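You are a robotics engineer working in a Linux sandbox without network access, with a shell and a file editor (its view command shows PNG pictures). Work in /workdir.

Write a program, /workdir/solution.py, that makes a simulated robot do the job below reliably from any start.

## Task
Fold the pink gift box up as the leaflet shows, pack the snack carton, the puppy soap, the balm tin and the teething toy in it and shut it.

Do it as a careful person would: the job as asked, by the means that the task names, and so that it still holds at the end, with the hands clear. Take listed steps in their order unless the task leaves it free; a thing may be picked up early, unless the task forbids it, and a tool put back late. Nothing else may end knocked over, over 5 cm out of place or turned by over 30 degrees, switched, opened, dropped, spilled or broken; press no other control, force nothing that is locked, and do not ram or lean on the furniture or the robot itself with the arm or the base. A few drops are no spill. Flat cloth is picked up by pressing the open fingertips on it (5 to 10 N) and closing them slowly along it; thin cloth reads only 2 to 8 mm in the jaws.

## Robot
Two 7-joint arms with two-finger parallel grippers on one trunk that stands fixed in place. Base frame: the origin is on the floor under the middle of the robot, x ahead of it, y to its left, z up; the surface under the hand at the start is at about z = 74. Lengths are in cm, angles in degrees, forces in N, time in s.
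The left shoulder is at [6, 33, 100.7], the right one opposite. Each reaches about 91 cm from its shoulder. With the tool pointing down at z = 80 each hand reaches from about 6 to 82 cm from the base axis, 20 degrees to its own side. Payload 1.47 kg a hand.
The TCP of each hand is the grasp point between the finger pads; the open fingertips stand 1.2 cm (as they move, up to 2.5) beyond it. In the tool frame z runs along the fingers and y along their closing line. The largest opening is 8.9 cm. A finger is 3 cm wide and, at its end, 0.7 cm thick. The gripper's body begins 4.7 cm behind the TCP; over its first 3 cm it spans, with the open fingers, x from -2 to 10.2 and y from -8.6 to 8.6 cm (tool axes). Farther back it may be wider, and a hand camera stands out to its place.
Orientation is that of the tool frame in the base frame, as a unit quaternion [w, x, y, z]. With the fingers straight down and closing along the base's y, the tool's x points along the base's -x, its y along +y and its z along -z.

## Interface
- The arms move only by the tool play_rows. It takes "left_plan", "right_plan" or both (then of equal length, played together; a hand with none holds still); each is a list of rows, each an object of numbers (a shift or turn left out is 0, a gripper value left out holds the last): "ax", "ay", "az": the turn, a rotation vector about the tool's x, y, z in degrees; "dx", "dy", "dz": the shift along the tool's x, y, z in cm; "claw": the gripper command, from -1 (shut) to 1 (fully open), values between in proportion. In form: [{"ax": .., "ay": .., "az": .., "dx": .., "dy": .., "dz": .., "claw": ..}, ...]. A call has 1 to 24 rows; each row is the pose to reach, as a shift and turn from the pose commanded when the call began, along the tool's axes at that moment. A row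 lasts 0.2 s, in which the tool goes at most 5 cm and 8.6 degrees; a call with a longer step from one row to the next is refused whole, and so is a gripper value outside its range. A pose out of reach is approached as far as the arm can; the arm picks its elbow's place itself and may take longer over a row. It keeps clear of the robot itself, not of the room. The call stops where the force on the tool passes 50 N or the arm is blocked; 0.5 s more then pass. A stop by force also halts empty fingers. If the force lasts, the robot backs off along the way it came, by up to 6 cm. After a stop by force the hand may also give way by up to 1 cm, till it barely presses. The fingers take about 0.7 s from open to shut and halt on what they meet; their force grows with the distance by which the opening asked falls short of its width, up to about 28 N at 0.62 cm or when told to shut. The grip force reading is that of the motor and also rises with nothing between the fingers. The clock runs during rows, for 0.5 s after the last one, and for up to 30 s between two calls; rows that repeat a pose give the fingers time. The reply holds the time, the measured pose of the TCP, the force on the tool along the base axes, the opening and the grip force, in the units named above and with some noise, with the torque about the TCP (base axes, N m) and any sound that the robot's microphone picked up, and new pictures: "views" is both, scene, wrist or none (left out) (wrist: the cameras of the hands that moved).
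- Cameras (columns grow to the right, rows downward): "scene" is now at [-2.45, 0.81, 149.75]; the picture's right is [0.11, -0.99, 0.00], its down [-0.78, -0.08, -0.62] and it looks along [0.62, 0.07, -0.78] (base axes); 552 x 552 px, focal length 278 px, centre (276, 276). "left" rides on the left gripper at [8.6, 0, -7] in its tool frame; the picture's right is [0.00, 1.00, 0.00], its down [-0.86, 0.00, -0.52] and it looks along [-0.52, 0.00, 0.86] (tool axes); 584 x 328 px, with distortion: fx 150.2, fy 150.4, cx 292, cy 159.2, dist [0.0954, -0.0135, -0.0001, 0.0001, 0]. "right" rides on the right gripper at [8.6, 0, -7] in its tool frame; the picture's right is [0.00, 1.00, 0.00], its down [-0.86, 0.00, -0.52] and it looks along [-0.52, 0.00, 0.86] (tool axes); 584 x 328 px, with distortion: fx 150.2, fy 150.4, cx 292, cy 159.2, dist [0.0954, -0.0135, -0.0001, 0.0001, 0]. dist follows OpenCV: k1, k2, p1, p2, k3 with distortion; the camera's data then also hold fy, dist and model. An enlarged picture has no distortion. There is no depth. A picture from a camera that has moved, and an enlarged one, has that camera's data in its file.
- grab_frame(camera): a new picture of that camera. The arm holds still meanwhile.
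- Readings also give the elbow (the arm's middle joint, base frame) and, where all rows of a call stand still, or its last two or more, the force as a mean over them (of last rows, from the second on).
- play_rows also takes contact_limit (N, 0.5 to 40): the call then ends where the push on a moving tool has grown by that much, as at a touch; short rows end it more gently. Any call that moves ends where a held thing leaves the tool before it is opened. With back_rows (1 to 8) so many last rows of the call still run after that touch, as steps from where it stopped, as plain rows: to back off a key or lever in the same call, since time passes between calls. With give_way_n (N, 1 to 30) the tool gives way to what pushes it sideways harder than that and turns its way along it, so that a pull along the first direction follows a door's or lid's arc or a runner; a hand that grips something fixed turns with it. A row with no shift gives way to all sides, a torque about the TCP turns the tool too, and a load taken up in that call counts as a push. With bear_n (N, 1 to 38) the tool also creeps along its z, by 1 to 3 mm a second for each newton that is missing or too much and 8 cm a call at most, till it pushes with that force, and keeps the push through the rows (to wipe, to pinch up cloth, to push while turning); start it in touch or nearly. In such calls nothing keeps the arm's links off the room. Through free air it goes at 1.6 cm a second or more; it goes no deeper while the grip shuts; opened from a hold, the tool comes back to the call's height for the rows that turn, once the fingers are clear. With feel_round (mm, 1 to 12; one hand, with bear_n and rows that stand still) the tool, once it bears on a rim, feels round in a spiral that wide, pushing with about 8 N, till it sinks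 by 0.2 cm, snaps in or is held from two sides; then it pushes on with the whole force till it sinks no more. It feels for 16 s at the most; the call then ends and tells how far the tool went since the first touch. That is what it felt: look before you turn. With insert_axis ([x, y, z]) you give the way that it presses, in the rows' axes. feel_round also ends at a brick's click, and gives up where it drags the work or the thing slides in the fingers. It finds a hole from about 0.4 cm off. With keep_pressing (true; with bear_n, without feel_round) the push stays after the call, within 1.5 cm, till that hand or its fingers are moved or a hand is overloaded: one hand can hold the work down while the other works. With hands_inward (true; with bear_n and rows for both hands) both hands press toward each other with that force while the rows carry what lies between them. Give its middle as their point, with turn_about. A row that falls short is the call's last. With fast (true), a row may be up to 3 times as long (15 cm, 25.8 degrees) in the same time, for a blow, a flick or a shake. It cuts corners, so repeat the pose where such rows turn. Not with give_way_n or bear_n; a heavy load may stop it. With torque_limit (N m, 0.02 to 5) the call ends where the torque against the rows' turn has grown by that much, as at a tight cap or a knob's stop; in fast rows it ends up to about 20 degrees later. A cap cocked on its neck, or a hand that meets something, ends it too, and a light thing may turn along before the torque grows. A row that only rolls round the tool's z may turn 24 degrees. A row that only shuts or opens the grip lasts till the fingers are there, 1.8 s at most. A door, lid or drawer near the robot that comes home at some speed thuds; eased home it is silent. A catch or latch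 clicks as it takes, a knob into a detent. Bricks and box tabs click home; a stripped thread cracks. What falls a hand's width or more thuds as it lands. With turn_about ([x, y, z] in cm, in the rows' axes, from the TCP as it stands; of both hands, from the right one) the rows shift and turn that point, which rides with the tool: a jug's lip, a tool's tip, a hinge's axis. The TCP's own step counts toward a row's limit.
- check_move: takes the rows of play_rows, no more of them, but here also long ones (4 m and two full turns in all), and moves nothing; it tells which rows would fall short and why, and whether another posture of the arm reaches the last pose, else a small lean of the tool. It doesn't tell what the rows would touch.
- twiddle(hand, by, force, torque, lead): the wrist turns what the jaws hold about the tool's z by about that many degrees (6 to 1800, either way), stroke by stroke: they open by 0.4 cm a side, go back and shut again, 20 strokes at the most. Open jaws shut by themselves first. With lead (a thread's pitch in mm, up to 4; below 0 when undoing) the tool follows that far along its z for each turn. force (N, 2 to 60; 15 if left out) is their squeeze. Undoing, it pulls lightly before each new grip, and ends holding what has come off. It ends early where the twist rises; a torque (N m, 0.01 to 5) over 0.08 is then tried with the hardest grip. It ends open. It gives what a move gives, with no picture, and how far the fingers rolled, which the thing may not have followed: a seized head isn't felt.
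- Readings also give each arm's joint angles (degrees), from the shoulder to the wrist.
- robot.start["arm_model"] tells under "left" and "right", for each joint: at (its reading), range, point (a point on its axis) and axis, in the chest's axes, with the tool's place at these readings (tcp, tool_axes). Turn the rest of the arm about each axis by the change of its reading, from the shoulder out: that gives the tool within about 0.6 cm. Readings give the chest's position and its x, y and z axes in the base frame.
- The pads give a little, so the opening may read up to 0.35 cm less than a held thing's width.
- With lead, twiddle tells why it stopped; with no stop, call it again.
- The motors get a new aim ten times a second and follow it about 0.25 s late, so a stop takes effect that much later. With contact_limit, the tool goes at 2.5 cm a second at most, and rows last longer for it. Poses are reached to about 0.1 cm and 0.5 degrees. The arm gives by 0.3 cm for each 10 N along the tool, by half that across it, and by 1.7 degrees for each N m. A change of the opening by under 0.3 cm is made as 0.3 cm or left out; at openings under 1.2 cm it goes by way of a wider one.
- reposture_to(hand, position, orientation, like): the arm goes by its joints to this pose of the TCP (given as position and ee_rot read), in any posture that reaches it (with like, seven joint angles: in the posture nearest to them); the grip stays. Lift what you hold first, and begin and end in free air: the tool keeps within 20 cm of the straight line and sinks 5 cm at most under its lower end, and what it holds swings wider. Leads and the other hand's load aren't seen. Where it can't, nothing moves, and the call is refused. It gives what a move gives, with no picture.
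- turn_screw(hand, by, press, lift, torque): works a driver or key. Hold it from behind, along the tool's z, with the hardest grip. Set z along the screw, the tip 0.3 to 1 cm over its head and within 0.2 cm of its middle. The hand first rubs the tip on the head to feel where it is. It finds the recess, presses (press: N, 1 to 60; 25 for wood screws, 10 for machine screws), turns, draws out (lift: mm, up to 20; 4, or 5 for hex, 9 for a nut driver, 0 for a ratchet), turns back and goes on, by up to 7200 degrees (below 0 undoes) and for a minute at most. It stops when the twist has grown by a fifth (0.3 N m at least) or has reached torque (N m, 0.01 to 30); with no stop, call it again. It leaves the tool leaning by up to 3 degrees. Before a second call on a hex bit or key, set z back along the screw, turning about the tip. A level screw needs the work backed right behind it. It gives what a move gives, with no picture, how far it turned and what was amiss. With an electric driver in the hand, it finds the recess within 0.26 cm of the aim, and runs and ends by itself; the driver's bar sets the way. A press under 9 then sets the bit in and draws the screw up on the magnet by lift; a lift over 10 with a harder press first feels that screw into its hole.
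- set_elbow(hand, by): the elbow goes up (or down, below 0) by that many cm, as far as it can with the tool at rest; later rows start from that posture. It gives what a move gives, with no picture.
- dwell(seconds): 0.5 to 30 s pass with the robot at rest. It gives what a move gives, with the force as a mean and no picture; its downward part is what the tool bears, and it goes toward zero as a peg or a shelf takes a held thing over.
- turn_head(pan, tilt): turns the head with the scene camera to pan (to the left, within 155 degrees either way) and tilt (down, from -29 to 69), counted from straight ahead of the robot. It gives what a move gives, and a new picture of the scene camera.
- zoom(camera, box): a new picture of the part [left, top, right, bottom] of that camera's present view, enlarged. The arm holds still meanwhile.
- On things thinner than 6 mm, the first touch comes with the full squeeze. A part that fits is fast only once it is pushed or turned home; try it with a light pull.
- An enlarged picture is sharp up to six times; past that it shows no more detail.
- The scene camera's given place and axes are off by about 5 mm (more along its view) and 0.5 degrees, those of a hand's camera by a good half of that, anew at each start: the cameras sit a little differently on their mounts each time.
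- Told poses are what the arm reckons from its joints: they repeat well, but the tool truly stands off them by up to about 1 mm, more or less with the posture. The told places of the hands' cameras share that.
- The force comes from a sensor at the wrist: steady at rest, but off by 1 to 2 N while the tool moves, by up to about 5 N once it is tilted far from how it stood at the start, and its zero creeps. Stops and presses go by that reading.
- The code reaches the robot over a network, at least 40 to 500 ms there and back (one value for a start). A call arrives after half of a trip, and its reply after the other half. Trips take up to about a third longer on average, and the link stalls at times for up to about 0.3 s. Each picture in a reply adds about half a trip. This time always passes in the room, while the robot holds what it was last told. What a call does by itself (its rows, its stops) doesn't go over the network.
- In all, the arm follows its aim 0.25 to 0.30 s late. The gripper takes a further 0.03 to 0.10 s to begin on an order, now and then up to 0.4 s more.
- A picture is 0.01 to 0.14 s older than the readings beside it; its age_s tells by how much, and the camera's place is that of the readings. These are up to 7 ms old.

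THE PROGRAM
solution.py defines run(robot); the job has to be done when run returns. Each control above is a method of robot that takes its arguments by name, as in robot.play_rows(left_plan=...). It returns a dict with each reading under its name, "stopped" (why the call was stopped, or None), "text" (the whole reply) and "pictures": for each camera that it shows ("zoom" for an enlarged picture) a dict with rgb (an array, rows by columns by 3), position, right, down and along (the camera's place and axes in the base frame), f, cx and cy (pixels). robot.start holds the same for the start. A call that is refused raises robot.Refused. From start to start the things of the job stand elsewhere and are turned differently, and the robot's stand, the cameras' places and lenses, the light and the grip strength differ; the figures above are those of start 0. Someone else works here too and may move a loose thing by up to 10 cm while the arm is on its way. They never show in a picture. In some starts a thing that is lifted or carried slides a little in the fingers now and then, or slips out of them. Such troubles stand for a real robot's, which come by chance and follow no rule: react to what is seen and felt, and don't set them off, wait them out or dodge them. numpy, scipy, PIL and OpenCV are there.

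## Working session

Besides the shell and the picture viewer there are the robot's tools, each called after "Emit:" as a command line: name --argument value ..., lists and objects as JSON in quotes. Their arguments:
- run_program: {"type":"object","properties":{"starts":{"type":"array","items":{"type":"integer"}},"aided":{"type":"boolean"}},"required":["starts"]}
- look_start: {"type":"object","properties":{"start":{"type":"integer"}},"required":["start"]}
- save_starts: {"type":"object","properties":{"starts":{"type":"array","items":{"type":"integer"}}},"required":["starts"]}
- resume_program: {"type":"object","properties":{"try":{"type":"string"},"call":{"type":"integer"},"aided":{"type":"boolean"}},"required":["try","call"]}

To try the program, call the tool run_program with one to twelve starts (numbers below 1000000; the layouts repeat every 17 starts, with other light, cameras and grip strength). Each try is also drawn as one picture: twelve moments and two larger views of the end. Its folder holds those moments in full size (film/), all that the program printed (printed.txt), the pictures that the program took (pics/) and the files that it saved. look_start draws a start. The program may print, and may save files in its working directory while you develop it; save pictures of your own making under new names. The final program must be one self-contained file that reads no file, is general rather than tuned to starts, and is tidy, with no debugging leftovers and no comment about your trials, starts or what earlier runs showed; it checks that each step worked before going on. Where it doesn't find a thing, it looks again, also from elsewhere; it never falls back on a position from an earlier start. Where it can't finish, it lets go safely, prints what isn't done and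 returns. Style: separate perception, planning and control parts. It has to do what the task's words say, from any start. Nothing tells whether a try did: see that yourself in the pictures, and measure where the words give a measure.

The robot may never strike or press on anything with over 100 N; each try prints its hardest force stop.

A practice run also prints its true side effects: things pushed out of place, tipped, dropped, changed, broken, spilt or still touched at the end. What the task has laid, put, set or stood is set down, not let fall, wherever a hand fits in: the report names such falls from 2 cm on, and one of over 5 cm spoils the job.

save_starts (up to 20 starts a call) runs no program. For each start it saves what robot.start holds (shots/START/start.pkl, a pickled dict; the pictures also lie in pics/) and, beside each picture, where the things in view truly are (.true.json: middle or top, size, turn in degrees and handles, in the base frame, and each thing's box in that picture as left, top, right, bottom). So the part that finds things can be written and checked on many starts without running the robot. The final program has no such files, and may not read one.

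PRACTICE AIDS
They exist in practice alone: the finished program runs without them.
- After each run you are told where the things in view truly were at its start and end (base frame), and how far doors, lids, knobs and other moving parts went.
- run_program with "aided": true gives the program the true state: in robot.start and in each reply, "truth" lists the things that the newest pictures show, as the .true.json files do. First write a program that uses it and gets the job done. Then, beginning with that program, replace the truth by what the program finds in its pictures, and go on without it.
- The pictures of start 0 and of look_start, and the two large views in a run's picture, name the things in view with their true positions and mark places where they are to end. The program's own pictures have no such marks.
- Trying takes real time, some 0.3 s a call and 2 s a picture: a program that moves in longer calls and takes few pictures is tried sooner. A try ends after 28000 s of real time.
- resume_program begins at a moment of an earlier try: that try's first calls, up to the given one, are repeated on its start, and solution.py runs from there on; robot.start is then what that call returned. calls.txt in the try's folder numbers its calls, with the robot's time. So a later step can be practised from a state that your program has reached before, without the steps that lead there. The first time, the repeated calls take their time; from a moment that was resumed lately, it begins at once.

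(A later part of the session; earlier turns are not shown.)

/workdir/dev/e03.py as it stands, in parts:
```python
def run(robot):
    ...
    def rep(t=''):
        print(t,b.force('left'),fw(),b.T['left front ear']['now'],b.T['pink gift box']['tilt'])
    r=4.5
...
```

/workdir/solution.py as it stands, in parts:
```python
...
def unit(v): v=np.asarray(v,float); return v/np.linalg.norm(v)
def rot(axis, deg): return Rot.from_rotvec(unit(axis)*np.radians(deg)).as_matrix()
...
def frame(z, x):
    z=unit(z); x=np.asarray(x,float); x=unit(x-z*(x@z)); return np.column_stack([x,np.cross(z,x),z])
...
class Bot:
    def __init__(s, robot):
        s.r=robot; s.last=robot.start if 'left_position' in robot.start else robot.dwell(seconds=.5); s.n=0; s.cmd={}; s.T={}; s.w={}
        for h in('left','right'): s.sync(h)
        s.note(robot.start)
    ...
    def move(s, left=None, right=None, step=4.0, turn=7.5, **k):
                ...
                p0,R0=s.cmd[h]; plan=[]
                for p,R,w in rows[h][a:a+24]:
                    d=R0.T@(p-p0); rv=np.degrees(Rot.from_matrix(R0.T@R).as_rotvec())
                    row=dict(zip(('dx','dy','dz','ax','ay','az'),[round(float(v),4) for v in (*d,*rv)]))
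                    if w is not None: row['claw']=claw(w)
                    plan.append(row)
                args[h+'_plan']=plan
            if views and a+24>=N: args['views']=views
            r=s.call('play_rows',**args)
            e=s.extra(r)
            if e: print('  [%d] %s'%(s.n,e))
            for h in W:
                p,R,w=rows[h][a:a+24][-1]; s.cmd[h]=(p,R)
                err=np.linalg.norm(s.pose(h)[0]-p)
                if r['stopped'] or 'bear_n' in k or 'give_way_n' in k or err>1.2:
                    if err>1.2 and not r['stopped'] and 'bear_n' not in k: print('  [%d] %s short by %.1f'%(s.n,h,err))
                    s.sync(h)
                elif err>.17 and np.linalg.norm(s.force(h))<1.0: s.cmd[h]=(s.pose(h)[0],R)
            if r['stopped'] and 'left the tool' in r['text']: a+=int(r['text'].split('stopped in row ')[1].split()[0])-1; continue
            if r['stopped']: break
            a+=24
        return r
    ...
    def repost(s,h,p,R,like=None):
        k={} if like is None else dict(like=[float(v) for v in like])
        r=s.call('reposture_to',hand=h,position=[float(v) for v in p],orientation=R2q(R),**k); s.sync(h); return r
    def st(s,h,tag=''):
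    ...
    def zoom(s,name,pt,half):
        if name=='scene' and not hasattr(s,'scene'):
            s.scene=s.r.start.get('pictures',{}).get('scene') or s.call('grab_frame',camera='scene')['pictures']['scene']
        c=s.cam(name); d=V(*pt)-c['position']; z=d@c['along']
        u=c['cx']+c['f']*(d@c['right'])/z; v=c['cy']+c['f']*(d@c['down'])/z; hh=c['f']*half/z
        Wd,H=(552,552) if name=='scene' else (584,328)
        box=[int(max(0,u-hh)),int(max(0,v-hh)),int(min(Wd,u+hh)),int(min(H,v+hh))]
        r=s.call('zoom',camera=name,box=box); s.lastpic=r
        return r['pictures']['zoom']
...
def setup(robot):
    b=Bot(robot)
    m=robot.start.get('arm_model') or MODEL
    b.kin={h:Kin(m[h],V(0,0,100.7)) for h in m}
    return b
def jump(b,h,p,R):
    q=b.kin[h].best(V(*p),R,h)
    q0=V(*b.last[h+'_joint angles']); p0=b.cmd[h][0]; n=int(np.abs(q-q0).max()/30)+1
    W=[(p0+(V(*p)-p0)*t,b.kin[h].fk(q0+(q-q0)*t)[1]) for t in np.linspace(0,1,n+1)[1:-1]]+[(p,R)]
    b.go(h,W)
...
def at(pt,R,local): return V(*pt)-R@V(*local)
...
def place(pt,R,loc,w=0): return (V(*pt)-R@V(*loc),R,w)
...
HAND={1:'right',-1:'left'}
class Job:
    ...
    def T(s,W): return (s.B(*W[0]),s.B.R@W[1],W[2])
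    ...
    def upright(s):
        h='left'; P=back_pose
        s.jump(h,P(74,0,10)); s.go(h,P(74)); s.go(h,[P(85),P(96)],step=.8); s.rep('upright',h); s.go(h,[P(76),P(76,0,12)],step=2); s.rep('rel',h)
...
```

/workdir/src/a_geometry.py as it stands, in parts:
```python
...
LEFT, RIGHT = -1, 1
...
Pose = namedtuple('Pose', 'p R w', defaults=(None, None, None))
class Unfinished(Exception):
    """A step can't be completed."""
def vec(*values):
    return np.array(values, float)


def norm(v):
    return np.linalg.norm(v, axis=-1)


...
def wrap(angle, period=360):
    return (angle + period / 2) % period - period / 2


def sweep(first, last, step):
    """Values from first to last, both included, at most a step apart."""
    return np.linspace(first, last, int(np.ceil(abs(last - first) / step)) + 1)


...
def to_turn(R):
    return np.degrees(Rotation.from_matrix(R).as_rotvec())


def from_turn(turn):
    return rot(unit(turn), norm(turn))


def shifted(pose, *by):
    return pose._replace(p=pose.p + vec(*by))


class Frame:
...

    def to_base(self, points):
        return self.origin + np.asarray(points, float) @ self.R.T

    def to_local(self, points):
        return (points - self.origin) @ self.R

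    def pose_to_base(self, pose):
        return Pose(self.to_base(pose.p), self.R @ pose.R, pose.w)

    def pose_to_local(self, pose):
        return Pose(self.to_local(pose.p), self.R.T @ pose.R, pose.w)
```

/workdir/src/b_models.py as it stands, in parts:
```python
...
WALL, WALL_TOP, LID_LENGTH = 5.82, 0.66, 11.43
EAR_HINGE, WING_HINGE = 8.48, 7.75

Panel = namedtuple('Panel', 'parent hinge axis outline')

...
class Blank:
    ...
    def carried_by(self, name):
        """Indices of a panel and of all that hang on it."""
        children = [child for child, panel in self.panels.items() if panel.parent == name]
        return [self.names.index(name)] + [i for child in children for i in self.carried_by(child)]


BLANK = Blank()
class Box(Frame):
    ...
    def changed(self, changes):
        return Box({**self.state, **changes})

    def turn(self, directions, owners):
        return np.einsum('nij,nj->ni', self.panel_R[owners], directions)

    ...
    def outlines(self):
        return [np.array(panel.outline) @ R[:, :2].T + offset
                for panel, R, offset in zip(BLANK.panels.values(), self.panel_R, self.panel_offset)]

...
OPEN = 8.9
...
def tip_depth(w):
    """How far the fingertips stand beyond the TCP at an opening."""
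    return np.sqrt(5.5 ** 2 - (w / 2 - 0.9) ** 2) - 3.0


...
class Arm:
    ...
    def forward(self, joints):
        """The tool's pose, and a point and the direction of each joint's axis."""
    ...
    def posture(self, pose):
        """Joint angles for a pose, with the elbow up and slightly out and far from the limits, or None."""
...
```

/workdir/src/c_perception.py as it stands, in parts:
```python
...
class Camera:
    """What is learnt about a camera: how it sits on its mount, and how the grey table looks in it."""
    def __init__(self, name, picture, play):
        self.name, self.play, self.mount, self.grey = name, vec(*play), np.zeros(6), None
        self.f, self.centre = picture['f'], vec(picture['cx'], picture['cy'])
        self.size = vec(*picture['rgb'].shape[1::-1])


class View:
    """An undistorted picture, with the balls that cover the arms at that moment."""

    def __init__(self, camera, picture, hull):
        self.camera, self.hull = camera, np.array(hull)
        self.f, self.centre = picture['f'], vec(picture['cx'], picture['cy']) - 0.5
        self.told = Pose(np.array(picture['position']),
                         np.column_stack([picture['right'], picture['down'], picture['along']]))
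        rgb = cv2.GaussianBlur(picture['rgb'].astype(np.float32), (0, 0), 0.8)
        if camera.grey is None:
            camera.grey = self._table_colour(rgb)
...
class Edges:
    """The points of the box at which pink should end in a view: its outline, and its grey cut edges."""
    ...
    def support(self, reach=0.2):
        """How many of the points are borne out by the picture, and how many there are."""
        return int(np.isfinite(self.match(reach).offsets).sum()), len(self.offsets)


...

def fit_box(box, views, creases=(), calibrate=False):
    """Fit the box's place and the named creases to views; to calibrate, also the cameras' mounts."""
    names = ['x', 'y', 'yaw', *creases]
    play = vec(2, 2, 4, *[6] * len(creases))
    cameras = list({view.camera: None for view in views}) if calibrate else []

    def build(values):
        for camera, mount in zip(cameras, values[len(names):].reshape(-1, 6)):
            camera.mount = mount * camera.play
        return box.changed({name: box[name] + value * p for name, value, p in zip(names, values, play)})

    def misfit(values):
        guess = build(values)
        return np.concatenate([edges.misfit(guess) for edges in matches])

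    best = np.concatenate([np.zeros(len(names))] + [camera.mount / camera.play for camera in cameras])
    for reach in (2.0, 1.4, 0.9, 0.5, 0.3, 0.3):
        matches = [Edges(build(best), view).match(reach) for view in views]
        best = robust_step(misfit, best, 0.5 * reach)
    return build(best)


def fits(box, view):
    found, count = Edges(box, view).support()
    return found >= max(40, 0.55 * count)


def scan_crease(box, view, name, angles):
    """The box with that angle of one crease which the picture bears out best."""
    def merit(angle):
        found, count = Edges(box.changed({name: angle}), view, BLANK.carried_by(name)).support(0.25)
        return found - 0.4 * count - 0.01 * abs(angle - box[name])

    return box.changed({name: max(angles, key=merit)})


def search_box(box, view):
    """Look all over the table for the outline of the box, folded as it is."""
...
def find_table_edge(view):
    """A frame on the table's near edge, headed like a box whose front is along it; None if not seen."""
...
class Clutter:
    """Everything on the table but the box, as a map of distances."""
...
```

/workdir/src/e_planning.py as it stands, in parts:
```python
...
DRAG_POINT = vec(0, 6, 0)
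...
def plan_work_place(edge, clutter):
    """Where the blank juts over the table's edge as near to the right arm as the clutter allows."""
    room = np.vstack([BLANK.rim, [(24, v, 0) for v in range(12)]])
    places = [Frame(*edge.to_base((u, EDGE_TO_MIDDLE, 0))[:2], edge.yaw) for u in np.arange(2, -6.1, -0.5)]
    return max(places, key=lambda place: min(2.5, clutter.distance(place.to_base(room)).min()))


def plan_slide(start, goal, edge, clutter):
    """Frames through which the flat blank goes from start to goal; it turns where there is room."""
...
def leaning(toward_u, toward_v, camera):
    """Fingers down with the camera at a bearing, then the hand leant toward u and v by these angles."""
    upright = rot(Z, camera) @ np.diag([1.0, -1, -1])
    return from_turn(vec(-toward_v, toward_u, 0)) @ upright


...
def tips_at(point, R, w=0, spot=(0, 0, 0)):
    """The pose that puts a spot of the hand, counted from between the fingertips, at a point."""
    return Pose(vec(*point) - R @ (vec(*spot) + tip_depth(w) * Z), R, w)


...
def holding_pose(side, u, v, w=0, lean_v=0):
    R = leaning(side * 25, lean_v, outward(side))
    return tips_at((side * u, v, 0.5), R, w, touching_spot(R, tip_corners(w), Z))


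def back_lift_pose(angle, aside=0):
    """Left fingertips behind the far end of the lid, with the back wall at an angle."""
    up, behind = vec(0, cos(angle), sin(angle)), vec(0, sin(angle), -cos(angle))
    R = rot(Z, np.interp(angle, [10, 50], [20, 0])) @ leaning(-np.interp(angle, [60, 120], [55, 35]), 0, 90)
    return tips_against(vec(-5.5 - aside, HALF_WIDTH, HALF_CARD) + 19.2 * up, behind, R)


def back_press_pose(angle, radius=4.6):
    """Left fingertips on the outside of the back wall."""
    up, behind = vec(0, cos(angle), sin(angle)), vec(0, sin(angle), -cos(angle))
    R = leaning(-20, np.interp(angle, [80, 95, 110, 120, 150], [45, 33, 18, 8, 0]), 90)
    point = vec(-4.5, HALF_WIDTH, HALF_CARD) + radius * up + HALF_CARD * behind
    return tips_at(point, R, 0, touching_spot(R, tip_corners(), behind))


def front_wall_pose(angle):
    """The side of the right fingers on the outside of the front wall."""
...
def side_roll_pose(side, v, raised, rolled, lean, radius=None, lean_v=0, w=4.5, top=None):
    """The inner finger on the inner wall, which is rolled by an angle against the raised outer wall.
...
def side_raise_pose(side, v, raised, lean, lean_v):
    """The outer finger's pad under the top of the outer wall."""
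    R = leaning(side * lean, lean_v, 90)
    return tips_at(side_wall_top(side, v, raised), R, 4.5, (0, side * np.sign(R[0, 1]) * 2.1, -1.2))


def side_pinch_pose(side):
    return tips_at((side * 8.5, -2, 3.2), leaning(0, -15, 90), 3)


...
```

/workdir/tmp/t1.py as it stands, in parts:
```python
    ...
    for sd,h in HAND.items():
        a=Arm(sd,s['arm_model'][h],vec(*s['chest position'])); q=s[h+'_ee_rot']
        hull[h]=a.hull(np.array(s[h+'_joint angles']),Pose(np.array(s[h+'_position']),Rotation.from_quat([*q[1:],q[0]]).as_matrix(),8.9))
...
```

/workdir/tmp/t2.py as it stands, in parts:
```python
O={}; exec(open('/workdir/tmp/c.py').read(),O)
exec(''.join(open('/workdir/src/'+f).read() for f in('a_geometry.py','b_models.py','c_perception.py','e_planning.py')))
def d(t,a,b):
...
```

```bash
cd /workdir/src; sed -i 's/\[(24, v, 0) for v in range(12)\]/[(23.5, v, 0) for v in range(-6, 4)]/' e_planning.py
cat > g_control.py <<'E'
# ======================================================================================================
# Control
# ======================================================================================================

class Hand:
    """Moves one hand through poses in the base frame."""

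    def __init__(self, link, side):
        self.link, self.side, self.name = link, side, HAND[side]
        start = link.robot.start
        self.arm = Arm(side, start['arm_model'][self.name], vec(*start['chest position']))
        self.aim = self.pose()

    def reading(self, what):
        return np.array(self.link.readings[f'{self.name}_{what}'], float)

    def pose(self):
        R = Rotation.from_quat(np.roll(self.reading('ee_rot'), -1)).as_matrix()
        return Pose(self.reading('position'), R, float(self.reading('width')))

    def hull(self):
        return self.arm.hull(self.reading('joint angles'), self.pose())

    def resync(self):
        """Count further moves from where the hand is."""
        self.aim = self.pose()._replace(w=self.aim.w)

    def _rows(self, way, step, turn):
        rows, last = [], self.aim
        for goal in way:
            goal = Pose(*(old if new is None else new for old, new in zip(last, goal)))
            swing = to_turn(last.R.T @ goal.R)
            count = max(1, int(np.ceil(max(norm(goal.p - last.p) / step, norm(swing) / turn) - 1e-6)))
            for t in np.linspace(0, 1, count + 1)[1:]:
                rows.append(Pose(last.p + (goal.p - last.p) * t, last.R @ from_turn(swing * t),
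                                 last.w + (goal.w - last.w) * t))
            last = goal
        return rows

    def _encode(self, row):
        values = (*(row.p - self.aim.p) @ self.aim.R, *to_turn(self.aim.R.T @ row.R),
                  np.clip(2 * row.w / OPEN - 1, -1, 1))
        return dict(zip(('dx', 'dy', 'dz', 'ax', 'ay', 'az', 'claw'), np.round(values, 4).tolist()))

    def move(self, way, step=4.0, turn=7.5, carrying=False, **options):
        """Go through poses; False if a touch, or the loss of what is carried, ended the move early."""
        rows = self._rows(way, step, turn)
        while rows:
            batch = rows[:24]
            plan = {f'{self.name}_plan': [self._encode(row) for row in batch]}
            reply = self.link.call('play_rows', **plan, **options)
            stop = re.search(r'stopped in row (\d+)', reply['text']) if reply['stopped'] else None
            done = min(int(stop[1]), len(batch)) if stop else len(batch)
            self.aim = batch[done - 1]
            if reply['stopped'] or 'bear_n' in options or norm(self.pose().p - self.aim.p) > 1.2:
                self.resync()
            if reply['stopped'] and (carrying or 'left the tool' not in reply['text']):
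                return False
            rows = rows[done - 1 if stop else done:]
        return True

    def shift(self, by, **options):
        return self.move([Pose(self.aim.p + by)], **options)

    def set_opening(self, w):
        self.move([Pose(w=w)] * 2)
        return self.pose().w

    def withdraw(self, distance):
        self.shift(-distance * self.aim.R[:, 2])
        self.resync()

    def rise_to(self, height):
        if self.aim.p[2] < TABLE + height:
            self.shift((TABLE + height - self.aim.p[2]) * Z)
            self.resync()

    def bear(self, force, direction=-Z, way=(Pose(),) * 4, **options):
        """Push with a force, at rest or along a way."""
        return self.move(way, bear_n=force, insert_axis=(direction @ self.aim.R).tolist(), **options)

    def hold_down(self, force):
        self.bear(force, keep_pressing=True, give_way_n=1)

    def travel(self, goal, **options):
        """Go straight through free air, turning the way that the joints' ranges allow."""
        way, joints, here = [Pose(w=goal.w)], self.arm.posture(goal), self.reading('joint angles')
        if joints is not None:
            for t in np.linspace(0, 1, int(np.abs(joints - here).max() / 30) + 2)[1:-1]:
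                R = self.arm.forward(here + (joints - here) * t)[0].R
                way.append(Pose(self.aim.p + (goal.p - self.aim.p) * t, R))
        arrived = self.move(way + [goal], **options)
        self.resync()
        return arrived

    def reposture(self, goal):
        """Go by the joints to a pose, in an easy posture; needs room around the hand."""
        joints = self.arm.posture(goal)
        if joints is not None:
            quaternion = np.roll(Rotation.from_matrix(goal.R).as_quat(), 1)
            try:
                self.link.call('reposture_to', hand=self.name, position=goal.p.tolist(),
                               orientation=quaternion.tolist(), like=joints.tolist())
            except self.link.robot.Refused:
                pass
            self.resync()
        self.travel(goal)


class Link:
    """The robot: its latest readings, its hands and its cameras."""

    def __init__(self, robot):
        self.robot, self.readings = robot, robot.start
        self.hands = {side: Hand(self, side) for side in HAND}
        pictures = robot.start['pictures']
        self.cameras = {name: Camera(name, pictures[name], [0.25] * 6) for name in HAND.values()}
        self.cameras['scene'] = Camera('scene', pictures['scene'], (0.5, 0.5, 1, 0.5, 0.5, 0.5))
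        self.head = View(self.cameras['scene'], pictures['scene'], []).told

    def call(self, control, **arguments):
        reply = getattr(self.robot, control)(**arguments)
        if 'left_position' in reply:
            self.readings = reply
        return reply

    def wait(self, seconds):
        self.call('dwell', seconds=seconds)

    def look(self, name, points, margin=3):
        """An enlarged view of the points and a margin around them."""
        camera, eye, hull = self.cameras[name], self.head, []
        for hand in self.hands.values():
            if hand.name == name:
                p, R, _ = hand.pose()
                eye = Pose(p + R @ HAND_CAMERA.p, R @ HAND_CAMERA.R)
            else:
                hull += hand.hull()
        reply = self.call('zoom', camera=name, box=camera.window((points - eye.p) @ eye.R, margin))
        return View(camera, reply['pictures']['zoom'], hull)


class Bench:
    """What all steps share: the hands, and what is known of the table and the box."""

    def __init__(self, link):
        self.link, self.hands = link, link.hands
        self.box = self.edge = self.work = self.clutter = None

    def move(self, side, *way, **options):
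        return self.hands[side].move([self.box.pose_to_base(pose) for pose in way], **options)

    def travel(self, side, pose):
        self.hands[side].travel(self.box.pose_to_base(pose))

    def reposture(self, side, pose):
        self.hands[side].reposture(self.box.pose_to_base(pose))

    def shift(self, side, *by, **options):
        self.hands[side].shift(self.box.R @ vec(*by), **options)

    def pose(self, side):
        return self.box.pose_to_local(self.hands[side].pose())

    def park(self, side, height=16):
        self.hands[side].rise_to(height)
        self.travel(side, Pose(vec(side * 27, -4, height), leaning(side * 15, 0, 90 - 60 * side), 0))

    def stand_aside(self):
        """Take both hands out of the head's view of the table."""
        for side, hand in self.hands.items():
            hand.rise_to(26)
            hand.reposture(Pose(vec(42, -side * 42, TABLE + 26), leaning(0, 0, -side * 90), OPEN))

    def look_at_table(self, camera='scene'):
        return self.link.look(camera, np.array(list(itertools.product((34, 100), (-35, 58), [TABLE]))))

    def find_box(self, shape):
        """Search the table for the box with the head's camera, then with those of the hands."""
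        for camera in ('scene', 'scene', 'right', 'left'):
            box = search_box(shape, self.look_at_table(camera))
            view = self.link.look(camera, np.vstack(box.outlines()))
            box = fit_box(box, [view])
            if fits(box, view):
                self.box = box
                return
        raise Unfinished('the box is not to be seen')

    def track(self, *scans):
        """Measure the box anew; the creases named may be at any angle."""
        for _ in range(3):
            view = self.link.look('scene', np.vstack([*self.box.outlines(), self.box.to_base(FOLD_SPACE)]))
            box = measure_box(self.box, view, scans)
            if fits(box, view):
                self.box = box
                return box
            self.find_box(box)
        raise Unfinished('the box does not look as it should')

    def hover(self, side, pose):
        """Go to a pose near the box, and follow the box if it was moved meanwhile."""
        for _ in range(4):
            before = self.box
            self.travel(side, pose)
            if norm(self.track().to_base(pose.p) - before.to_base(pose.p)) < 1:
                return
        raise Unfinished('the box does not lie still')

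    def survey(self):
        """Find the blank, the table's edge and the place to work at."""
        self.stand_aside()
        self.find_box(Box({'x': 60, 'y': 0, 'yaw': 0}))
        for _ in range(3):
            view = self.look_at_table()
            self.edge = find_table_edge(view)
            if self.edge:
                self.clutter = Clutter(view, self.box, self.edge)
                self.work = plan_work_place(self.edge, self.clutter)
                return
        raise Unfinished("the table's edge is not to be seen")

    def calibrate(self):
        """Learn the cameras' mounts from views of the blank, two of them from opposite sides."""
        self.track()
        views, near = [], self.pose(LEFT).R[0, 0] < 0
        for side, u, camera in ((LEFT, 0, 180 * near), (LEFT, 0, 180 * (not near)), (RIGHT, 5, 0)):
            if side == RIGHT:
                self.park(LEFT, 26)
            self.hands[side].rise_to(26)
            self.travel(side, Pose(vec(u, 5, 26), leaning(0, 0, camera), OPEN))
            views.append(self.link.look(HAND[side], np.vstack(self.box.outlines())))
        self.park(RIGHT, 26)
        views.append(self.link.look('scene', np.vstack(self.box.outlines())))
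        self.box = fit_box(self.box, views, calibrate=True)
        if not all(fits(self.box, view) for view in views):
            for view in views:
                view.camera.mount = np.zeros(6)
            return False
        self.edge = find_table_edge(self.look_at_table()) or self.edge
        self.work = plan_work_place(self.edge, self.clutter)
        return True


def insist(what, step, tries=3):
    """Repeat a step till its check says that it worked."""
    if not any(step() for _ in range(tries)):
        raise Unfinished(f'could not {what}')


class Folder:
    """Folds the walls of the box up and locks them."""

    def __init__(self, bench):
        self.bench, self.hands, self.wait = bench, bench.hands, bench.link.wait

    def lies_at_work_place(self):
        u, v, _ = self.bench.work.to_local(self.bench.box.origin)
        return abs(u) < 1.5 and abs(v) < 0.4 and abs(wrap(self.bench.box.yaw - self.bench.work.yaw)) < 1.2

    def slide_blank(self):
        """Slide the blank to the work place under the open fingertips of the left hand."""
        bench, hand = self.bench, self.hands[LEFT]
        if self.lies_at_work_place():
            return True
        R = leaning(0, 0, 0 if wrap(bench.work.yaw - bench.box.yaw) < -20 else 180)
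        bench.hover(LEFT, tips_at(DRAG_POINT + 5 * Z, R, OPEN))
        bench.move(LEFT, tips_at(DRAG_POINT + 0.6 * Z, R, OPEN))
        hand.bear(10)
        for _ in range(6):
            grip = bench.pose(LEFT)._replace(w=None)
            if self.lies_at_work_place() or norm((grip.p - DRAG_POINT)[:2]) > 4 or abs(grip.R[1, 0]) > 0.5:
                break
            frames = plan_slide(bench.box, bench.work, bench.edge, bench.clutter)
            way = [frame.pose_to_base(grip) for frame in frames[:8]]
            # The wrist gives before the card starts to slide.
            way.append(shifted(way[-1], *0.3 * unit(way[-1].p - hand.pose().p)))
            hand.bear(10, way=way, step=0.5, turn=3)
            bench.box = bench.box.changed(frames[:8][-1].place())
            bench.track()
        hand.rise_to(6)
        bench.track()
        return self.lies_at_work_place()

    def hold(self, side, u, v, w=0, lean_v=0, above=10):
        pose = holding_pose(side, u, v, w, lean_v)
        self.bench.hover(side, shifted(pose, 0, 0, above))
        self.bench.move(side, pose)
        self.hands[side].hold_down(30)
        self.bench.track()

    def start_back_wall(self):
        """Tip the blank over the table's edge to get under the lid's end, and raise that."""
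        bench = self.bench
        bench.hover(LEFT, shifted(back_lift_pose(3, 4), 0, 0, 5))
        tipping = tips_at((4, -9, 0.5), leaning(15, 0, 60))
        bench.hover(RIGHT, shifted(tipping, 0, 0, 6))
        bench.move(LEFT, shifted(back_lift_pose(3, 4), 0, 0, 5), back_lift_pose(8, 4))
        bench.move(RIGHT, tipping)
        bench.move(RIGHT, shifted(tipping, 0, 0, -0.9), step=0.25)
        bench.move(LEFT, back_lift_pose(8), step=1)
        bench.move(RIGHT, shifted(tipping, 0, 0, 0.5), step=0.3)
        self.hands[RIGHT].rise_to(7)
        pose = holding_pose(RIGHT, 2, 0)
        bench.travel(RIGHT, shifted(pose, 0, 0, 4))
        bench.move(RIGHT, pose)
        self.hands[RIGHT].hold_down(30)
        if bench.track('back')['back'] > 3:
            bench.move(LEFT, *map(back_lift_pose, [*sweep(10, 28, 3), *sweep(35, 85, 5), *sweep(80, 30, 10)]))
        else:
            self.hands[LEFT].withdraw(8)
        self.hands[RIGHT].rise_to(6)
        return bench.track('back')['back'] > 25

    def set_back_wall(self, overfold=160):
        """Lay the back wall over till its crease keeps it upright."""
        bench = self.bench
        self.hold(RIGHT, 18.5, 1.3, w=5, above=4)
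        down_the_lid = [back_press_pose(128, radius) for radius in (17, 12, 8, 4.6)]
        bench.move(LEFT, *map(back_lift_pose, sweep(bench.box['back'] - 8, 130, 5)))
        bench.move(LEFT, *down_the_lid, step=1.5)
        bench.move(LEFT, *map(back_press_pose, sweep(130, overfold, 3)))
        self.wait(15)
        bench.move(LEFT, *map(back_press_pose, sweep(overfold - 5, 130, 5)), *down_the_lid[::-1], step=1.5)
        bench.move(LEFT, *map(back_lift_pose, sweep(128, 72, 5)))
        self.hands[RIGHT].rise_to(6)
        bench.box = bench.box.changed({'back': 90, 'left back ear': -18, 'right back ear': -18})
        return bench.track('back')['back'] > 83

    def set_front_wall(self, overfold=164):
        """Lift the front wall from below and lay it over till its crease keeps it upright."""
        bench = self.bench
        first = max(-12, bench.box['front'] - 25)
        under = front_wall_pose(first)
        bench.travel(RIGHT, shifted(under, 0, -2, 10))
        bench.move(RIGHT, shifted(under, 0, -2, 3))
        if bench.move(RIGHT, shifted(under, 0, -2, 0), under, step=0.5, contact_limit=8):
            bench.move(RIGHT, *map(front_wall_pose, [*sweep(first + 4, 140, 4.7), *sweep(143, overfold, 3)]))
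            self.wait(15)
            bench.move(RIGHT, *map(front_wall_pose, sweep(155, 60, 8)))
            bench.box = bench.box.changed({'front': 90, 'left front ear': -28, 'right front ear': -28})
        bench.shift(RIGHT, 0, -2, 6)
        bench.park(RIGHT, 12)
        return bench.track('front')['front'] > 83

    def fold_ear(self, side, end, overfold=150):
        bench, name = self.bench, f'{HAND[side]} {end} ear'
        first = max(-42, bench.box[name] - 22)

        def pose(angle):
            return (back_ear_pose if end == 'back' else front_ear_pose)(side, angle)

        if end == 'back':
            bench.travel(side, shifted(pose(first), side * 8, 1, 8))
            bench.move(side, shifted(pose(first), side * 5, 1.5, 0.3), shifted(pose(first), 0, 1.5, 0.1), step=2)
        else:
            bench.travel(side, shifted(pose(first), 0, -1.5, 7))
            bench.move(side, shifted(pose(first), 0, -1.5, 0), step=2)
        bench.move(side, *map(pose, [*sweep(first, 90, 7), *sweep(95, overfold, 6.2)]))
        self.wait(15)
        bench.move(side, *map(pose, sweep(overfold, 85, 8.2)))
        self.hands[side].withdraw(9)
        bench.shift(side, side * 10, 0, 1)
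        bench.box = bench.box.changed({name: 90})
        return bench.track(name)[name] > 78

    def straighten_back_wall(self):
        """Folding its ears pushes the back wall outward; push it upright again."""
        bench = self.bench
        bench.travel(LEFT, back_lift_pose(74, 10))
        bench.move(LEFT, back_lift_pose(74))
        bench.move(LEFT, back_lift_pose(85), back_lift_pose(96), step=0.8)
        bench.move(LEFT, back_lift_pose(76), back_lift_pose(76, 12), step=2)
        return bench.track('back')['back'] > 85

    def touch_side_edge(self, side, v):
        """Bring the back of a finger to the free edge of a side, where that juts over the table."""
        bench, pose = self.bench, side_roll_pose(side, v, 0, 0, 12)
        bench.travel(side, shifted(pose, side * 1.2, 0, 9))
        bench.move(side, shifted(pose, side * 1.2, 0, 4.2))
        if bench.move(side, shifted(pose, side * 1.2, 0, 0), contact_limit=4, step=0.5):
            bench.move(side, shifted(pose, -side * 0.8, 0, 0), contact_limit=1.5, step=0.1)
            miss = bench.pose(side).p[0] - pose.p[0]
            if abs(miss) < 0.7:
                bench.box = bench.box.changed(dict(zip('xy', bench.box.to_base((miss / 2, 0, 0)))))
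                return True
        bench.shift(side, side * 1.5, 0, 0)
        bench.park(side)
        bench.track()
        return False

    def roll_side(self, side):
        """Buckle a side at its top crease, raise the outer wall and roll the inner one in over the ears."""
        bench = self.bench

        def roll(v, *stations, **options):
            bench.move(side, *(side_roll_pose(side, v, *station) for station in stations), **options)

        v = np.clip(-1.9 - bench.edge.to_local(bench.box.to_base((side * 24, 0, 0)))[1], -5.6, -5)
        if not self.touch_side_edge(side, v):
            return False
        roll(v, (3, 3, 12), (7, 9, 12), (10, 17, 10), (12, 27, 3), (13, 40, 0), (13, 55, 0), step=0.4, turn=4)
        roll(v, (13, 68, 3), (13, 78, 18), (13, 90, 22, 3.2), (12, 110, 30, 3.2), (10, 130, 30, 3.2),
             (8, 140, 30, 3.2), step=0.5, turn=4)
        self.wait(3)
        roll(v, (10, 128, 55, 2.6), step=0.5, turn=4)
        raising = ((v, 22, 55, 0), (-3.5, 40, 55, 0), (-2.5, 55, 48, -5), (-2.5, 72, 33, -10),
                   (-2.5, 87, 18, -15))
        bench.move(side, *(side_raise_pose(side, *station) for station in raising), step=0.4, turn=4)
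        roll(-2.5, (88, 120, 15, 3.8, -15, None), (89, 140, 8, 4.0, -15, None),
             (90, 148, 2, 4.4, -15, 3.2, 99), (90, 159, -2, 4.8, -15, 2.6, 98), step=0.3, turn=3)
        bench.box = bench.box.changed({f'{HAND[side]} {part}': 90 for part in SIDE_PARTS})
        return True

    def lock_side(self, side):
        """Squeeze the double wall, rock it till its tabs are over their slots, and press it home."""
        bench, hand, lean = self.bench, self.hands[side], -2
        hand.set_opening(0)
        for rock in (0, 4, 3, -5, 0):
            p, R, w = bench.pose(side)
            rock = -lean if w < 1.3 else rock
            pivot, turn, lean = p + R[:, 2] * tip_depth(w) + side * w / 2 * X, rot(Y, side * rock), lean + rock
            rocked = bench.box.pose_to_base(Pose(pivot + turn @ (p - pivot), turn @ R))
            hand.bear(4, side * bench.box.R[:, 0], [rocked] * 4, turn=1.5)
        if hand.pose().w > 1.2:
            return False
        hand.set_opening(3)
        hand.withdraw(6)
        bench.track()
        on_top = tips_at((side * 8.5, -1.5, 7), leaning(0, -15, 90))
        bench.move(side, shifted(on_top, 0, 0, 1), on_top)
        hand.bear(25, way=[Pose()] * 5)
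        hand.withdraw(2)
        return True

    def pinch_side(self, side):
        pose = side_pinch_pose(side)
        self.bench.move(side, shifted(pose, 0, -1, 5), pose)
        self.hands[side].set_opening(0)

    def run(self):
        bench, left, right = self.bench, self.hands[LEFT], self.hands[RIGHT]
        insist('slide the blank to the edge', self.slide_blank, 6)
        insist('measure the blank', bench.calibrate)
        insist('slide the blank to the edge', self.slide_blank, 6)
        insist('lift the back wall', self.start_back_wall)
        insist('fold the back wall', self.set_back_wall)
        bench.move(LEFT, back_lift_pose(72, 12))
        bench.park(RIGHT)
        bench.park(LEFT)
        self.hold(LEFT, 4, 1, lean_v=-5)
        insist('fold the front wall', self.set_front_wall)
        for end in ('back', 'front'):
            insist(f'fold the right {end} ear', lambda: self.fold_ear(RIGHT, end))
        bench.park(RIGHT)
        left.withdraw(9)
        bench.park(LEFT)
        self.hold(RIGHT, 4, 0)
        for end in ('back', 'front'):
            insist(f'fold the left {end} ear', lambda: self.fold_ear(LEFT, end))
        insist('straighten the back wall', self.straighten_back_wall)
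        insist('roll the left side in', lambda: self.roll_side(LEFT))
        right.hold_down(6)
        insist('lock the left side', lambda: self.lock_side(LEFT))
        right.withdraw(9)
        bench.park(RIGHT)
        bench.track()
        self.pinch_side(LEFT)
        bench.track()
        insist('roll the right side in', lambda: self.roll_side(RIGHT))
        insist('lock the right side', lambda: self.lock_side(RIGHT))


E
cd /workdir; for r in 027 028 031 032; do echo "== $r"; awk '/^def run\(robot\)/{f=1} f' runs/${r}_start5/solution.py; done; cut -c1-130 runs/031_start5/log.txt | grep -v look | tail -22;  cut -c1-130 runs/032_start5/log.txt | grep -v look
```

```text
== 027
def run(robot):
    j=Job(robot)
    j.go('right',shift(j.now('right'),6,0,1))
    j.ear(1,-1); j.park(1); j.back_off('left',9); j.park(-1)
    j.hold(1,4,0); j.ear(-1,1); j.ear(-1,-1); j.upright(-1); j.look('ears'); j.upd()
    side(j,-1)
== 028
def run(robot):
    j=Job(robot)
    j.upright(); j.look('ears'); j.upd()
    side(j,-1)
== 031
def run(robot):
    j=Job(robot); sg=-1; h='left'; b=j.b; v=-2.5; j.rep()
    P=lambda *a,**k: side_pose(sg,*a,**k)
    def rep(t):
        a=[b.T['left '+n]['now'] for n in('outer wall','wall top','inner wall')]; c=np.cumsum(a)
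        print(t,'w',b.last[h+'_width'],'g',b.last[h+'_gripper_force'],j.B.R.T@b.force(h),j.B.R.T@b.force('right'),a,'%.1f tab u %.2f z %.2f'%(c[2]-90,8.83+V(5.82,.66,5.89)@cd(c),.13+V(5.82,.66,5.89)@sd(c)+.13*cd(c[2])),b.last[h+'_wrist_torque'][0])
    j.go(h,[P(v,90,146,2,4.4,15,3.3,99),P(v,90,159,-2,4.8,15,2.6,98)],step=.2,turn=2); rep('159')
    j.b.go(h,[(None,None,0)]*2); rep('shut')
    for dt in (0,4,4,4,4,0,-7,-7,0):
        p,R,_=j.now(h); w=b.last[h+'_width']; O=p+R@V(0,0,tipz(w))+V(sg*w/2,0,0); Q=rot(Y,sg*dt)
        j.go(h,[(O+Q@(p-O),Q@R,None)]*4,turn=1.5,bear_n=5,insert_axis=j.axis(h,(sg,0,0))); rep(dt)
    j.look('sq',(sg*8,0,3),8); j.look('sq',(sg*7,0,2),7,'right')
    j.b.go(h,[(None,None,4.5)]*2); rep('free'); j.back_off(h,9); j.go(h,shift(j.now(h),sg*12,0,0)); j.look('open',(sg*8,0,3),8)
== 032
def run(robot):
    j=Job(robot); j.rep(); j.back_off('right',9); j.park(1); j.upd(); pinch(j,-1)
    side(j,1); j.park(1); j.look('both')
    p,R=j.b.cmd['left']; j.b.go('left',(p+V(7,-3,0),None),step=1); j.rep('moved','left'); j.upd(); j.look('moved')
[0]  42.3 20.0 -90  topL=100 innerL=43 outerL=90 bearR=88 fearR=92 back=90 front=88 lid=1 wingR=-1 flap=2
159 w 2.75 g 6.0 [-8.2  2.3  4.4] [ 3.5 -2.9 29.3] [90.4, 99.5, 58.3] 158.2 tab u 5.95 z 0.32 -0.13
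shut w 2.64 g 22.6 [-12.8  -2.8  16.4] [ 3.6 -2.5 29. ] [90.5, 94.7, 64.7] 159.9 tab u 6.10 z 0.31 -0.37
0 w 2.16 g 22.1 [ 5.4  0.9 13.2] [ 3.2 -2.6 28.8] [89.4, 85.1, 79.9] 164.4 tab u 6.65 z 0.30 -0.8
  [4] stopped in row 6 (right hand): the force on the tool passed its limit at 50 N (the readings are from after the stop); the co
4 w 1.09 g 26.6 [ 0.4 -3.8  7. ] [-0.5  0.9  1.7] [89.8, 69.6, 108.8] 178.2 tab u 8.05 z 0.29 0.24
4 w 1.21 g 27.3 [  2.  -11.4  27.2] [-0.5  1.6  5.4] [89.8, 69.6, 109.1] 178.5 tab u 8.08 z 0.29 0.83
4 w 1.36 g 27.5 [ 3.3  0.4 10.2] [-0.2  1.2  8.6] [89.8, 69.5, 109.2] 178.5 tab u 8.08 z 0.29 1.16
4 w 1.63 g 27.1 [ 1.2 -3.  12. ] [-3.   1.4  8.9] [89.5, 68.5, 106.1] 174.1 tab u 7.66 z 0.32 1.36
0 w 1.63 g 27.1 [ 3.  -1.9 10.5] [-2.7  1.3  9. ] [89.6, 68.6, 106.9] 175.1 tab u 7.75 z 0.32 1.28
-7 w 1.28 g 27.6 [ 4.7 -2.9 11.5] [-4.1  1.   5.5] [89.8, 69.6, 109.0] 178.4 tab u 8.07 z 0.29 0.73
-7 w 0.92 g 23.4 [1.5 0.1 0.5] [-1.9  0.4  2.4] [89.9, 70.8, 109.3] 180.0 tab u 8.22 z 0.28 0.32
0 w 0.95 g 23.4 [ 1.6 -0.2  0.3] [-1.8  0.8  2.1] [89.9, 70.7, 109.3] 179.9 tab u 8.21 z 0.28 0.35
  [15] heard: click, click
free w 4.52 g 0.0 [-0.3 -0.3  0.5] [-0.8  0.2  2.3] [89.6, 81.1, 98.1] 178.8 tab u 8.10 z 0.17 -0.06
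[0]  42.3 21.4 -90  bearR=88 fearR=92 back=90 front=88 wingR=-1 lid=1 innerL=98 topL=81 outerL=90 fearL=90
[6] pinch 0.95 [-0.2  0.1  0.4] 42.2 21.3 -90  topL=82 flap=1
  [11] stopped in row 13 (right hand): TOUCH
[11] edge 0.11 [ 0.8  0.4 -1. ] 42.2 21.3 -90 
[13] buckled [ 2.5 -0.1 -0.1] 42.2 21.4 -90  innerR=14 topR=38 outerR=15
[14] over [1.6 0.4 0.1] 42.2 21.4 -90  topR=125 innerR=10 outerR=6
[16] turned [ 0.8  1.1 -0.2] 42.2 21.4 -90  topR=122 innerR=6 outerR=3
[19] r 22 [ 2.8  0.5 -1.3] 42.2 21.4 -90  topR=116 outerR=17
[20] r 40 [ 1.3 -0.7 -2.2] 42.4 21.3 -89 t1 topR=105 innerR=4 outerR=35
[21] r 55 [ 1.3 -0.7 -1.6] 42.4 21.4 -89 t1 topR=97 innerR=3 outerR=53
[23] r 72 [ 0.9 -0.  -1.2] 42.3 21.3 -90 t1 topR=95 outerR=72
[24] r 87 [ 1.5  0.1 -0.8] 42.3 21.4 -90  topR=92 outerR=90 bearR=90
[25] 159 [-2.5  0.3  0.3] [ 1.2 -0.5  3.8] 42.2 21.4 -90  fearR=91 innerR=58 topR=100
[27] roll -2 w1.96 [ 2.7 -0.4  0.2] [-3.7  0.2  1.3] 42.3 21.2 -90  innerR=84 topR=82
[28] roll 2 w1.09 [ 2.6 -0.3  1.4] [-3.2  0.7  1.5] 42.2 21.2 -90  fearR=90 innerR=109 topR=70
[29] roll 0 w0.92 [3.4 0.1 1.3] [-4.5 -0.8  1.1] 42.2 21.2 -90  innerR=110
[30] roll 0 w0.92 [3.4 0.3 1.1] [-2.9 -1.3  1.9] 42.2 21.2 -90 
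[31] roll 0 w0.95 [3.5 0.2 1.3] [-2.9 -1.3  1.7] 42.2 21.2 -90 
  [32] heard: click, click
[32] open [ 0.1 -0.  -0.8] 42.2 21.3 -90  innerR=97 topR=82 front=89
[35] seat [ 6.7 -6.4 25.4] 42.2 21.4 -90  topR=94 outerR=90 innerR=86
  [36] right short by 1.5
[36] seated [ 0.1  0.1 -0.8] 42.2 21.3 -90  outerR=90
[41] moved [-0.3 -0.4  0.4] 49.2 18.3 -90 
```

```bash
cd /workdir/src; python3 - <<'E'
s=open('a_geometry.py').read()
s=s.replace('''    def to_base(self, points):''','''    def place(self):
        return {'x': self.origin[0], 'y': self.origin[1], 'yaw': self.yaw}

    def to_base(self, points):''')
open('a_geometry.py','w').write(s)
s=open('b_models.py').read()
s=s.replace('''EAR_HINGE, WING_HINGE = 8.48, 7.75
''','''EAR_HINGE, WING_HINGE = 8.48, 7.75
SIDE_PARTS = ('outer', 'top', 'inner')
''')
s=s.replace('''    def turn(self, directions, owners):''','''    def loose_creases(self):
        """The creases that may spring: those of panels off the table, but for the sides."""
        lifted = {i for name in ('front', 'back') if abs(self[name]) > 2 for i in BLANK.carried_by(name)}
        return [BLANK.names[i] for i in sorted(lifted)]

    def turn(self, directions, owners):''')
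open('b_models.py','w').write(s)
s=open('c_perception.py').read()
s=s.replace('''picture['rgb'].shape[1::-1])

''','''picture['rgb'].shape[1::-1])
        self.radial = picture.get('dist', (0, 0))[:2]

    def window(self, points, margin):
        """The part of the picture that holds points given in the camera's axes, and a margin round them."""
        points = np.vstack([points + margin * vec(sign, sign, 0) for sign in (1, -1)])
        slopes = np.clip(points[:, :2] / np.maximum(points[:, 2:], 1), -1.6, 1.6)
        r2 = (slopes ** 2).sum(axis=1, keepdims=True)
        pixels = self.centre + self.f * slopes * (1 + self.radial[0] * r2 + self.radial[1] * r2 ** 2)
        low = np.clip(pixels.min(axis=0), 0, self.size - 30)
        return [int(value) for value in (*low, *np.clip(pixels.max(axis=0), low + 30, self.size))]

''')
s=s.replace('''def fit_box(box, views, creases=(), calibrate=False):
    """Fit the box's place and the named creases to views; to calibrate, also the cameras' mounts."""
''','''def fit_box(box, views, panels=None, calibrate=False):
    """Fit the box's place and its loose creases to views; to calibrate, also the cameras' mounts."""
    creases = box.loose_creases()
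''').replace("Edges(build(best), view).match","Edges(build(best), view, panels).match")
s=s.replace('''def scan_crease(box, view, name, angles):''','''def scan_crease(box, view, name):''').replace('''    return box.changed({name: max(angles, key=merit)})
''','''    angles = np.arange(0, 106, 1.0) if name in ('front', 'back', 'lid') else np.arange(-40, 131, 3.0)
    return box.changed({name: max(angles, key=merit)})


def measure_box(box, view, unknown):
    """Fit the box near where it was, with no guess for the angles of the unknown creases."""
    if unknown:
        moved = {i for name in unknown for i in BLANK.carried_by(name)}
        box = fit_box(box, [view], [i for i in range(len(BLANK.names)) if i not in moved])
    for name in unknown:
        box = scan_crease(box, view, name)
    return fit_box(box, [view])
''')
open('c_perception.py','w').write(s)
s=open('g_control.py').read()
s=s.replace('''    def track(self, *scans):
        """Measure the box anew; the creases named may be at any angle."""
        for _ in range(3):
            view = self.link.look('scene', np.vstack([*self.box.outlines(), self.box.to_base(FOLD_SPACE)]))
            box = measure_box(self.box, view, scans)
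''','''    def track(self, *unknown):
        """Measure the box anew; the creases named may be at any angle."""
        for _ in range(3):
            view = self.link.look('scene', np.vstack(self.box.outlines()))
            box = measure_box(self.box, view, unknown)
''')
open('g_control.py','w').write(s)
E
cat > /workdir/dev/addon.py <<'E'


# ---------------- dev add-on
import inspect, pickle, builtins, traceback, time
np.set_printoptions(precision=2, suppress=True, linewidth=200)
_LOG=open('log.txt','w'); _CL=open('detail.txt','w'); _PK=open('views.pkl','wb')
def log(*a): s=' '.join(map(str,a)); builtins.print(s,file=_LOG,flush=True); builtins.print('#',s,file=_CL,flush=True)
class D: n=0; T={}; A={}; bench=None; view=None; USE_TRUTH=False
_NM={'front wall':'front','back wall':'back','lid':'lid','tuck flap':'flap'}
for s_ in('right','left'):
    for a_,b_ in(('front ear',)*2,('back ear',)*2,('outer wall','outer'),('wall top','top'),('inner wall','inner'),('lid wing','wing')): _NM[s_+' '+a_]=s_+' '+b_
def short(n): return n if ' ' not in n else n[0].upper()+''.join(w[0] for w in n.split()[1:])
def caller():
    f=inspect.currentframe(); o=[]
    while f:
        if type(f.f_locals.get('self')).__name__ in('Bench','Folder','Packer','Closer') and f.f_code.co_name not in('move','shift','run','<lambda>','_track','roll','<genexpr>'): o.append(f.f_code.co_name)
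        f=f.f_back
    return '.'.join(o[::-1])
_call0=Link.call
def _call(self,control,**k):
    try: r=_call0(self,control,**k)
    except self.robot.Refused as e: D.n+=1; log(D.n,caller(),'REFUSED',str(e)[:200]); raise
    D.n+=1; ch=[]
    for t in r.get('truth') or []:
        o=D.T.get(t['name']); D.T[t['name']]=t
        if 'now' in t:
            n=_NM[t['name'][14:]]
            if abs(t['now']-D.A.get(n,0))>1.4: ch.append('%s=%.0f'%(short(n),t['now'])); D.A[n]=t['now']
        elif o and 'centre' in t and (norm(vec(*o['centre'])-t['centre'])>.11 or o.get('tilt')!=t.get('tilt')): ch.append('%s(%s,%s,%s y%d t%s)'%(t['name'].split()[-1],*t['centre'],t['yaw'],t.get('tilt')))
    skip=('stops so far','t:','left_','right_','chest','head pan','left joints allow','right joints allow')
    ex=' | '.join(l for l in r['text'].split('\n') if l and not l.startswith(skip)) if control!='zoom' else ''
    ex=ex.replace("the force on the tool changed by as much as was asked; the commanded pose now lies on the row's line, as far along as the tool got",'TOUCH').replace('; the commanded pose is now the measured one','')
    h='left' if 'left_plan' in k else 'right' if 'right_plan' in k else k.get('hand')
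    if control!='zoom': builtins.print(D.n,caller(),*([h[0].upper(),'F%.0f,%.0f,%.0f'%tuple(r[h+'_ft_force']),'w%.2f'%r[h+'_width']] if h else [control]),*ch,file=_CL,flush=True)
    if ex: log(D.n,caller(),ex[:150])
    return r
Link.call=_call
_move0=Hand.move
def _move(self,way,*a,**k):
    way=list(way); goal=self._rows(way,4,7.5)[-1]; ok=_move0(self,way,*a,**k); e=norm(self.pose().p-goal.p); er=norm(to_turn(self.pose().R.T@goal.R))
    if ok and 'bear_n' not in k and (e>1.2 or er>5): log(D.n,caller(),self.name,'SHORT %.1f cm %.0f deg'%(e,er),self.reading('joint angles').round())
    return ok
Hand.move=_move
_look0=Link.look
def _look(self,name,*a,**k):
    v=D.view=_look0(self,name,*a,**k); b=D.bench
    pickle.dump(dict(n=D.n,who=caller(),name=name,hull=v.hull,cams={n:dict(c.__dict__) for n,c in self.cameras.items()},state=b and b.box and b.box.state,edge=b and b.edge and b.edge.place(),truth=dict(D.T),hands={s:tuple(h.pose()) for s,h in self.hands.items()}),_PK); _PK.flush()
    return v
Link.look=_look
def boxerr(box):
    t=D.T.get('pink gift box')
    return 'e(%.2f %.2f %.1f)'%(*(box.origin[:2]-t['centre'][:2]),wrap(box.yaw-t['yaw'])) if t else ''
_track0=Bench.track
def _track(self,*u,**k):
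    b=_track0(self,*u,**k); tr={_NM[n[14:]]:t['now'] for n,t in D.T.items() if 'now' in t}
    an=['%s=%.0f%s'%(short(n),b[n],'/%.0f'%tr[n] if n in tr else '') for n in BLANK.names[1:] if n in u or (n in tr and abs(tr[n]-b[n])>5 and n in b.loose_creases())]
    log(D.n,caller(),'%.1f %.1f %.1f'%(*self.work.to_local(b.origin)[:2],wrap(b.yaw-self.work.yaw)),boxerr(b),'%d/%d'%Edges(b,D.view).support(),*an)
    return b
Bench.track=_track
_init0=Bench.__init__
def _init(self,*a): _init0(self,*a); D.bench=self
Bench.__init__=_init
_fits0=fits
def fits(box,view):
    ok=_fits0(box,view)
    if not ok: log(D.n,caller(),'NOFIT',view.camera.name,Edges(box,view).support(),boxerr(box))
    return ok
_survey0=Bench.survey
def _survey(self):
    _survey0(self); log('edge %.1f %.1f work'%(self.edge.origin[0],self.edge.yaw),self.work.origin[:2],boxerr(self.box))
    cv2.imwrite('clutter.png',np.clip(self.clutter.distances*40,0,255).astype(np.uint8)[::-1,::-1])
Bench.survey=_survey
def print(*a): log('PRINT',*a); builtins.print(*a)
def guarded(f):
    def run(robot):
        try: f(robot)
        except Exception: log(traceback.format_exc()[-900:])
        log('END calls',D.n,'t',D.bench and D.bench.link.readings['t'])
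    return run
E
cat > /workdir/dev/x1.py <<'E'
@guarded
def run(robot):
    b=Bench(Link(robot)); b.survey(); f=Folder(b)
    insist('slide',f.slide_blank,6); insist('cal',b.calibrate); log(*[c.mount for c in b.link.cameras.values()],b.edge.origin[0],b.edge.yaw); insist('slide',f.slide_blank,6); b.track()
    c=np.mean([D.T[n]['centre'] for n in('snack carton','puppy soap','balm tin','teething toy')],0)
    b.link.look('scene',c[None],18); h=b.hands[RIGHT]
    R=leaning(-10,0,150); h.reposture(Pose(c+vec(-2,0,17),R,OPEN)); b.link.look('right',c[None],17)
    for n in('snack carton','teething toy'):
        c=vec(*D.T[n]['centre']); h.travel(Pose(c+vec(0,0,7),leaning(-20,0,150),OPEN)); b.link.look('right',c[None],7)
E
cat > /workdir/mk <<'E'
#!/bin/bash
# mk            -> clean final solution;  mk x1 [x2..] -> with dev add-on and dev/x1.py
cd /workdir; cat src/*.py > solution.py
if [ -n "$1" ]; then cat dev/addon.py >> solution.py; for f in "$@"; do cat dev/$f.py >> solution.py; done; fi
python3 -m py_compile solution.py && wc -l solution.py
E
chmod +x /workdir/mk; /workdir/mk x1
```

```text
1364 solution.py
```

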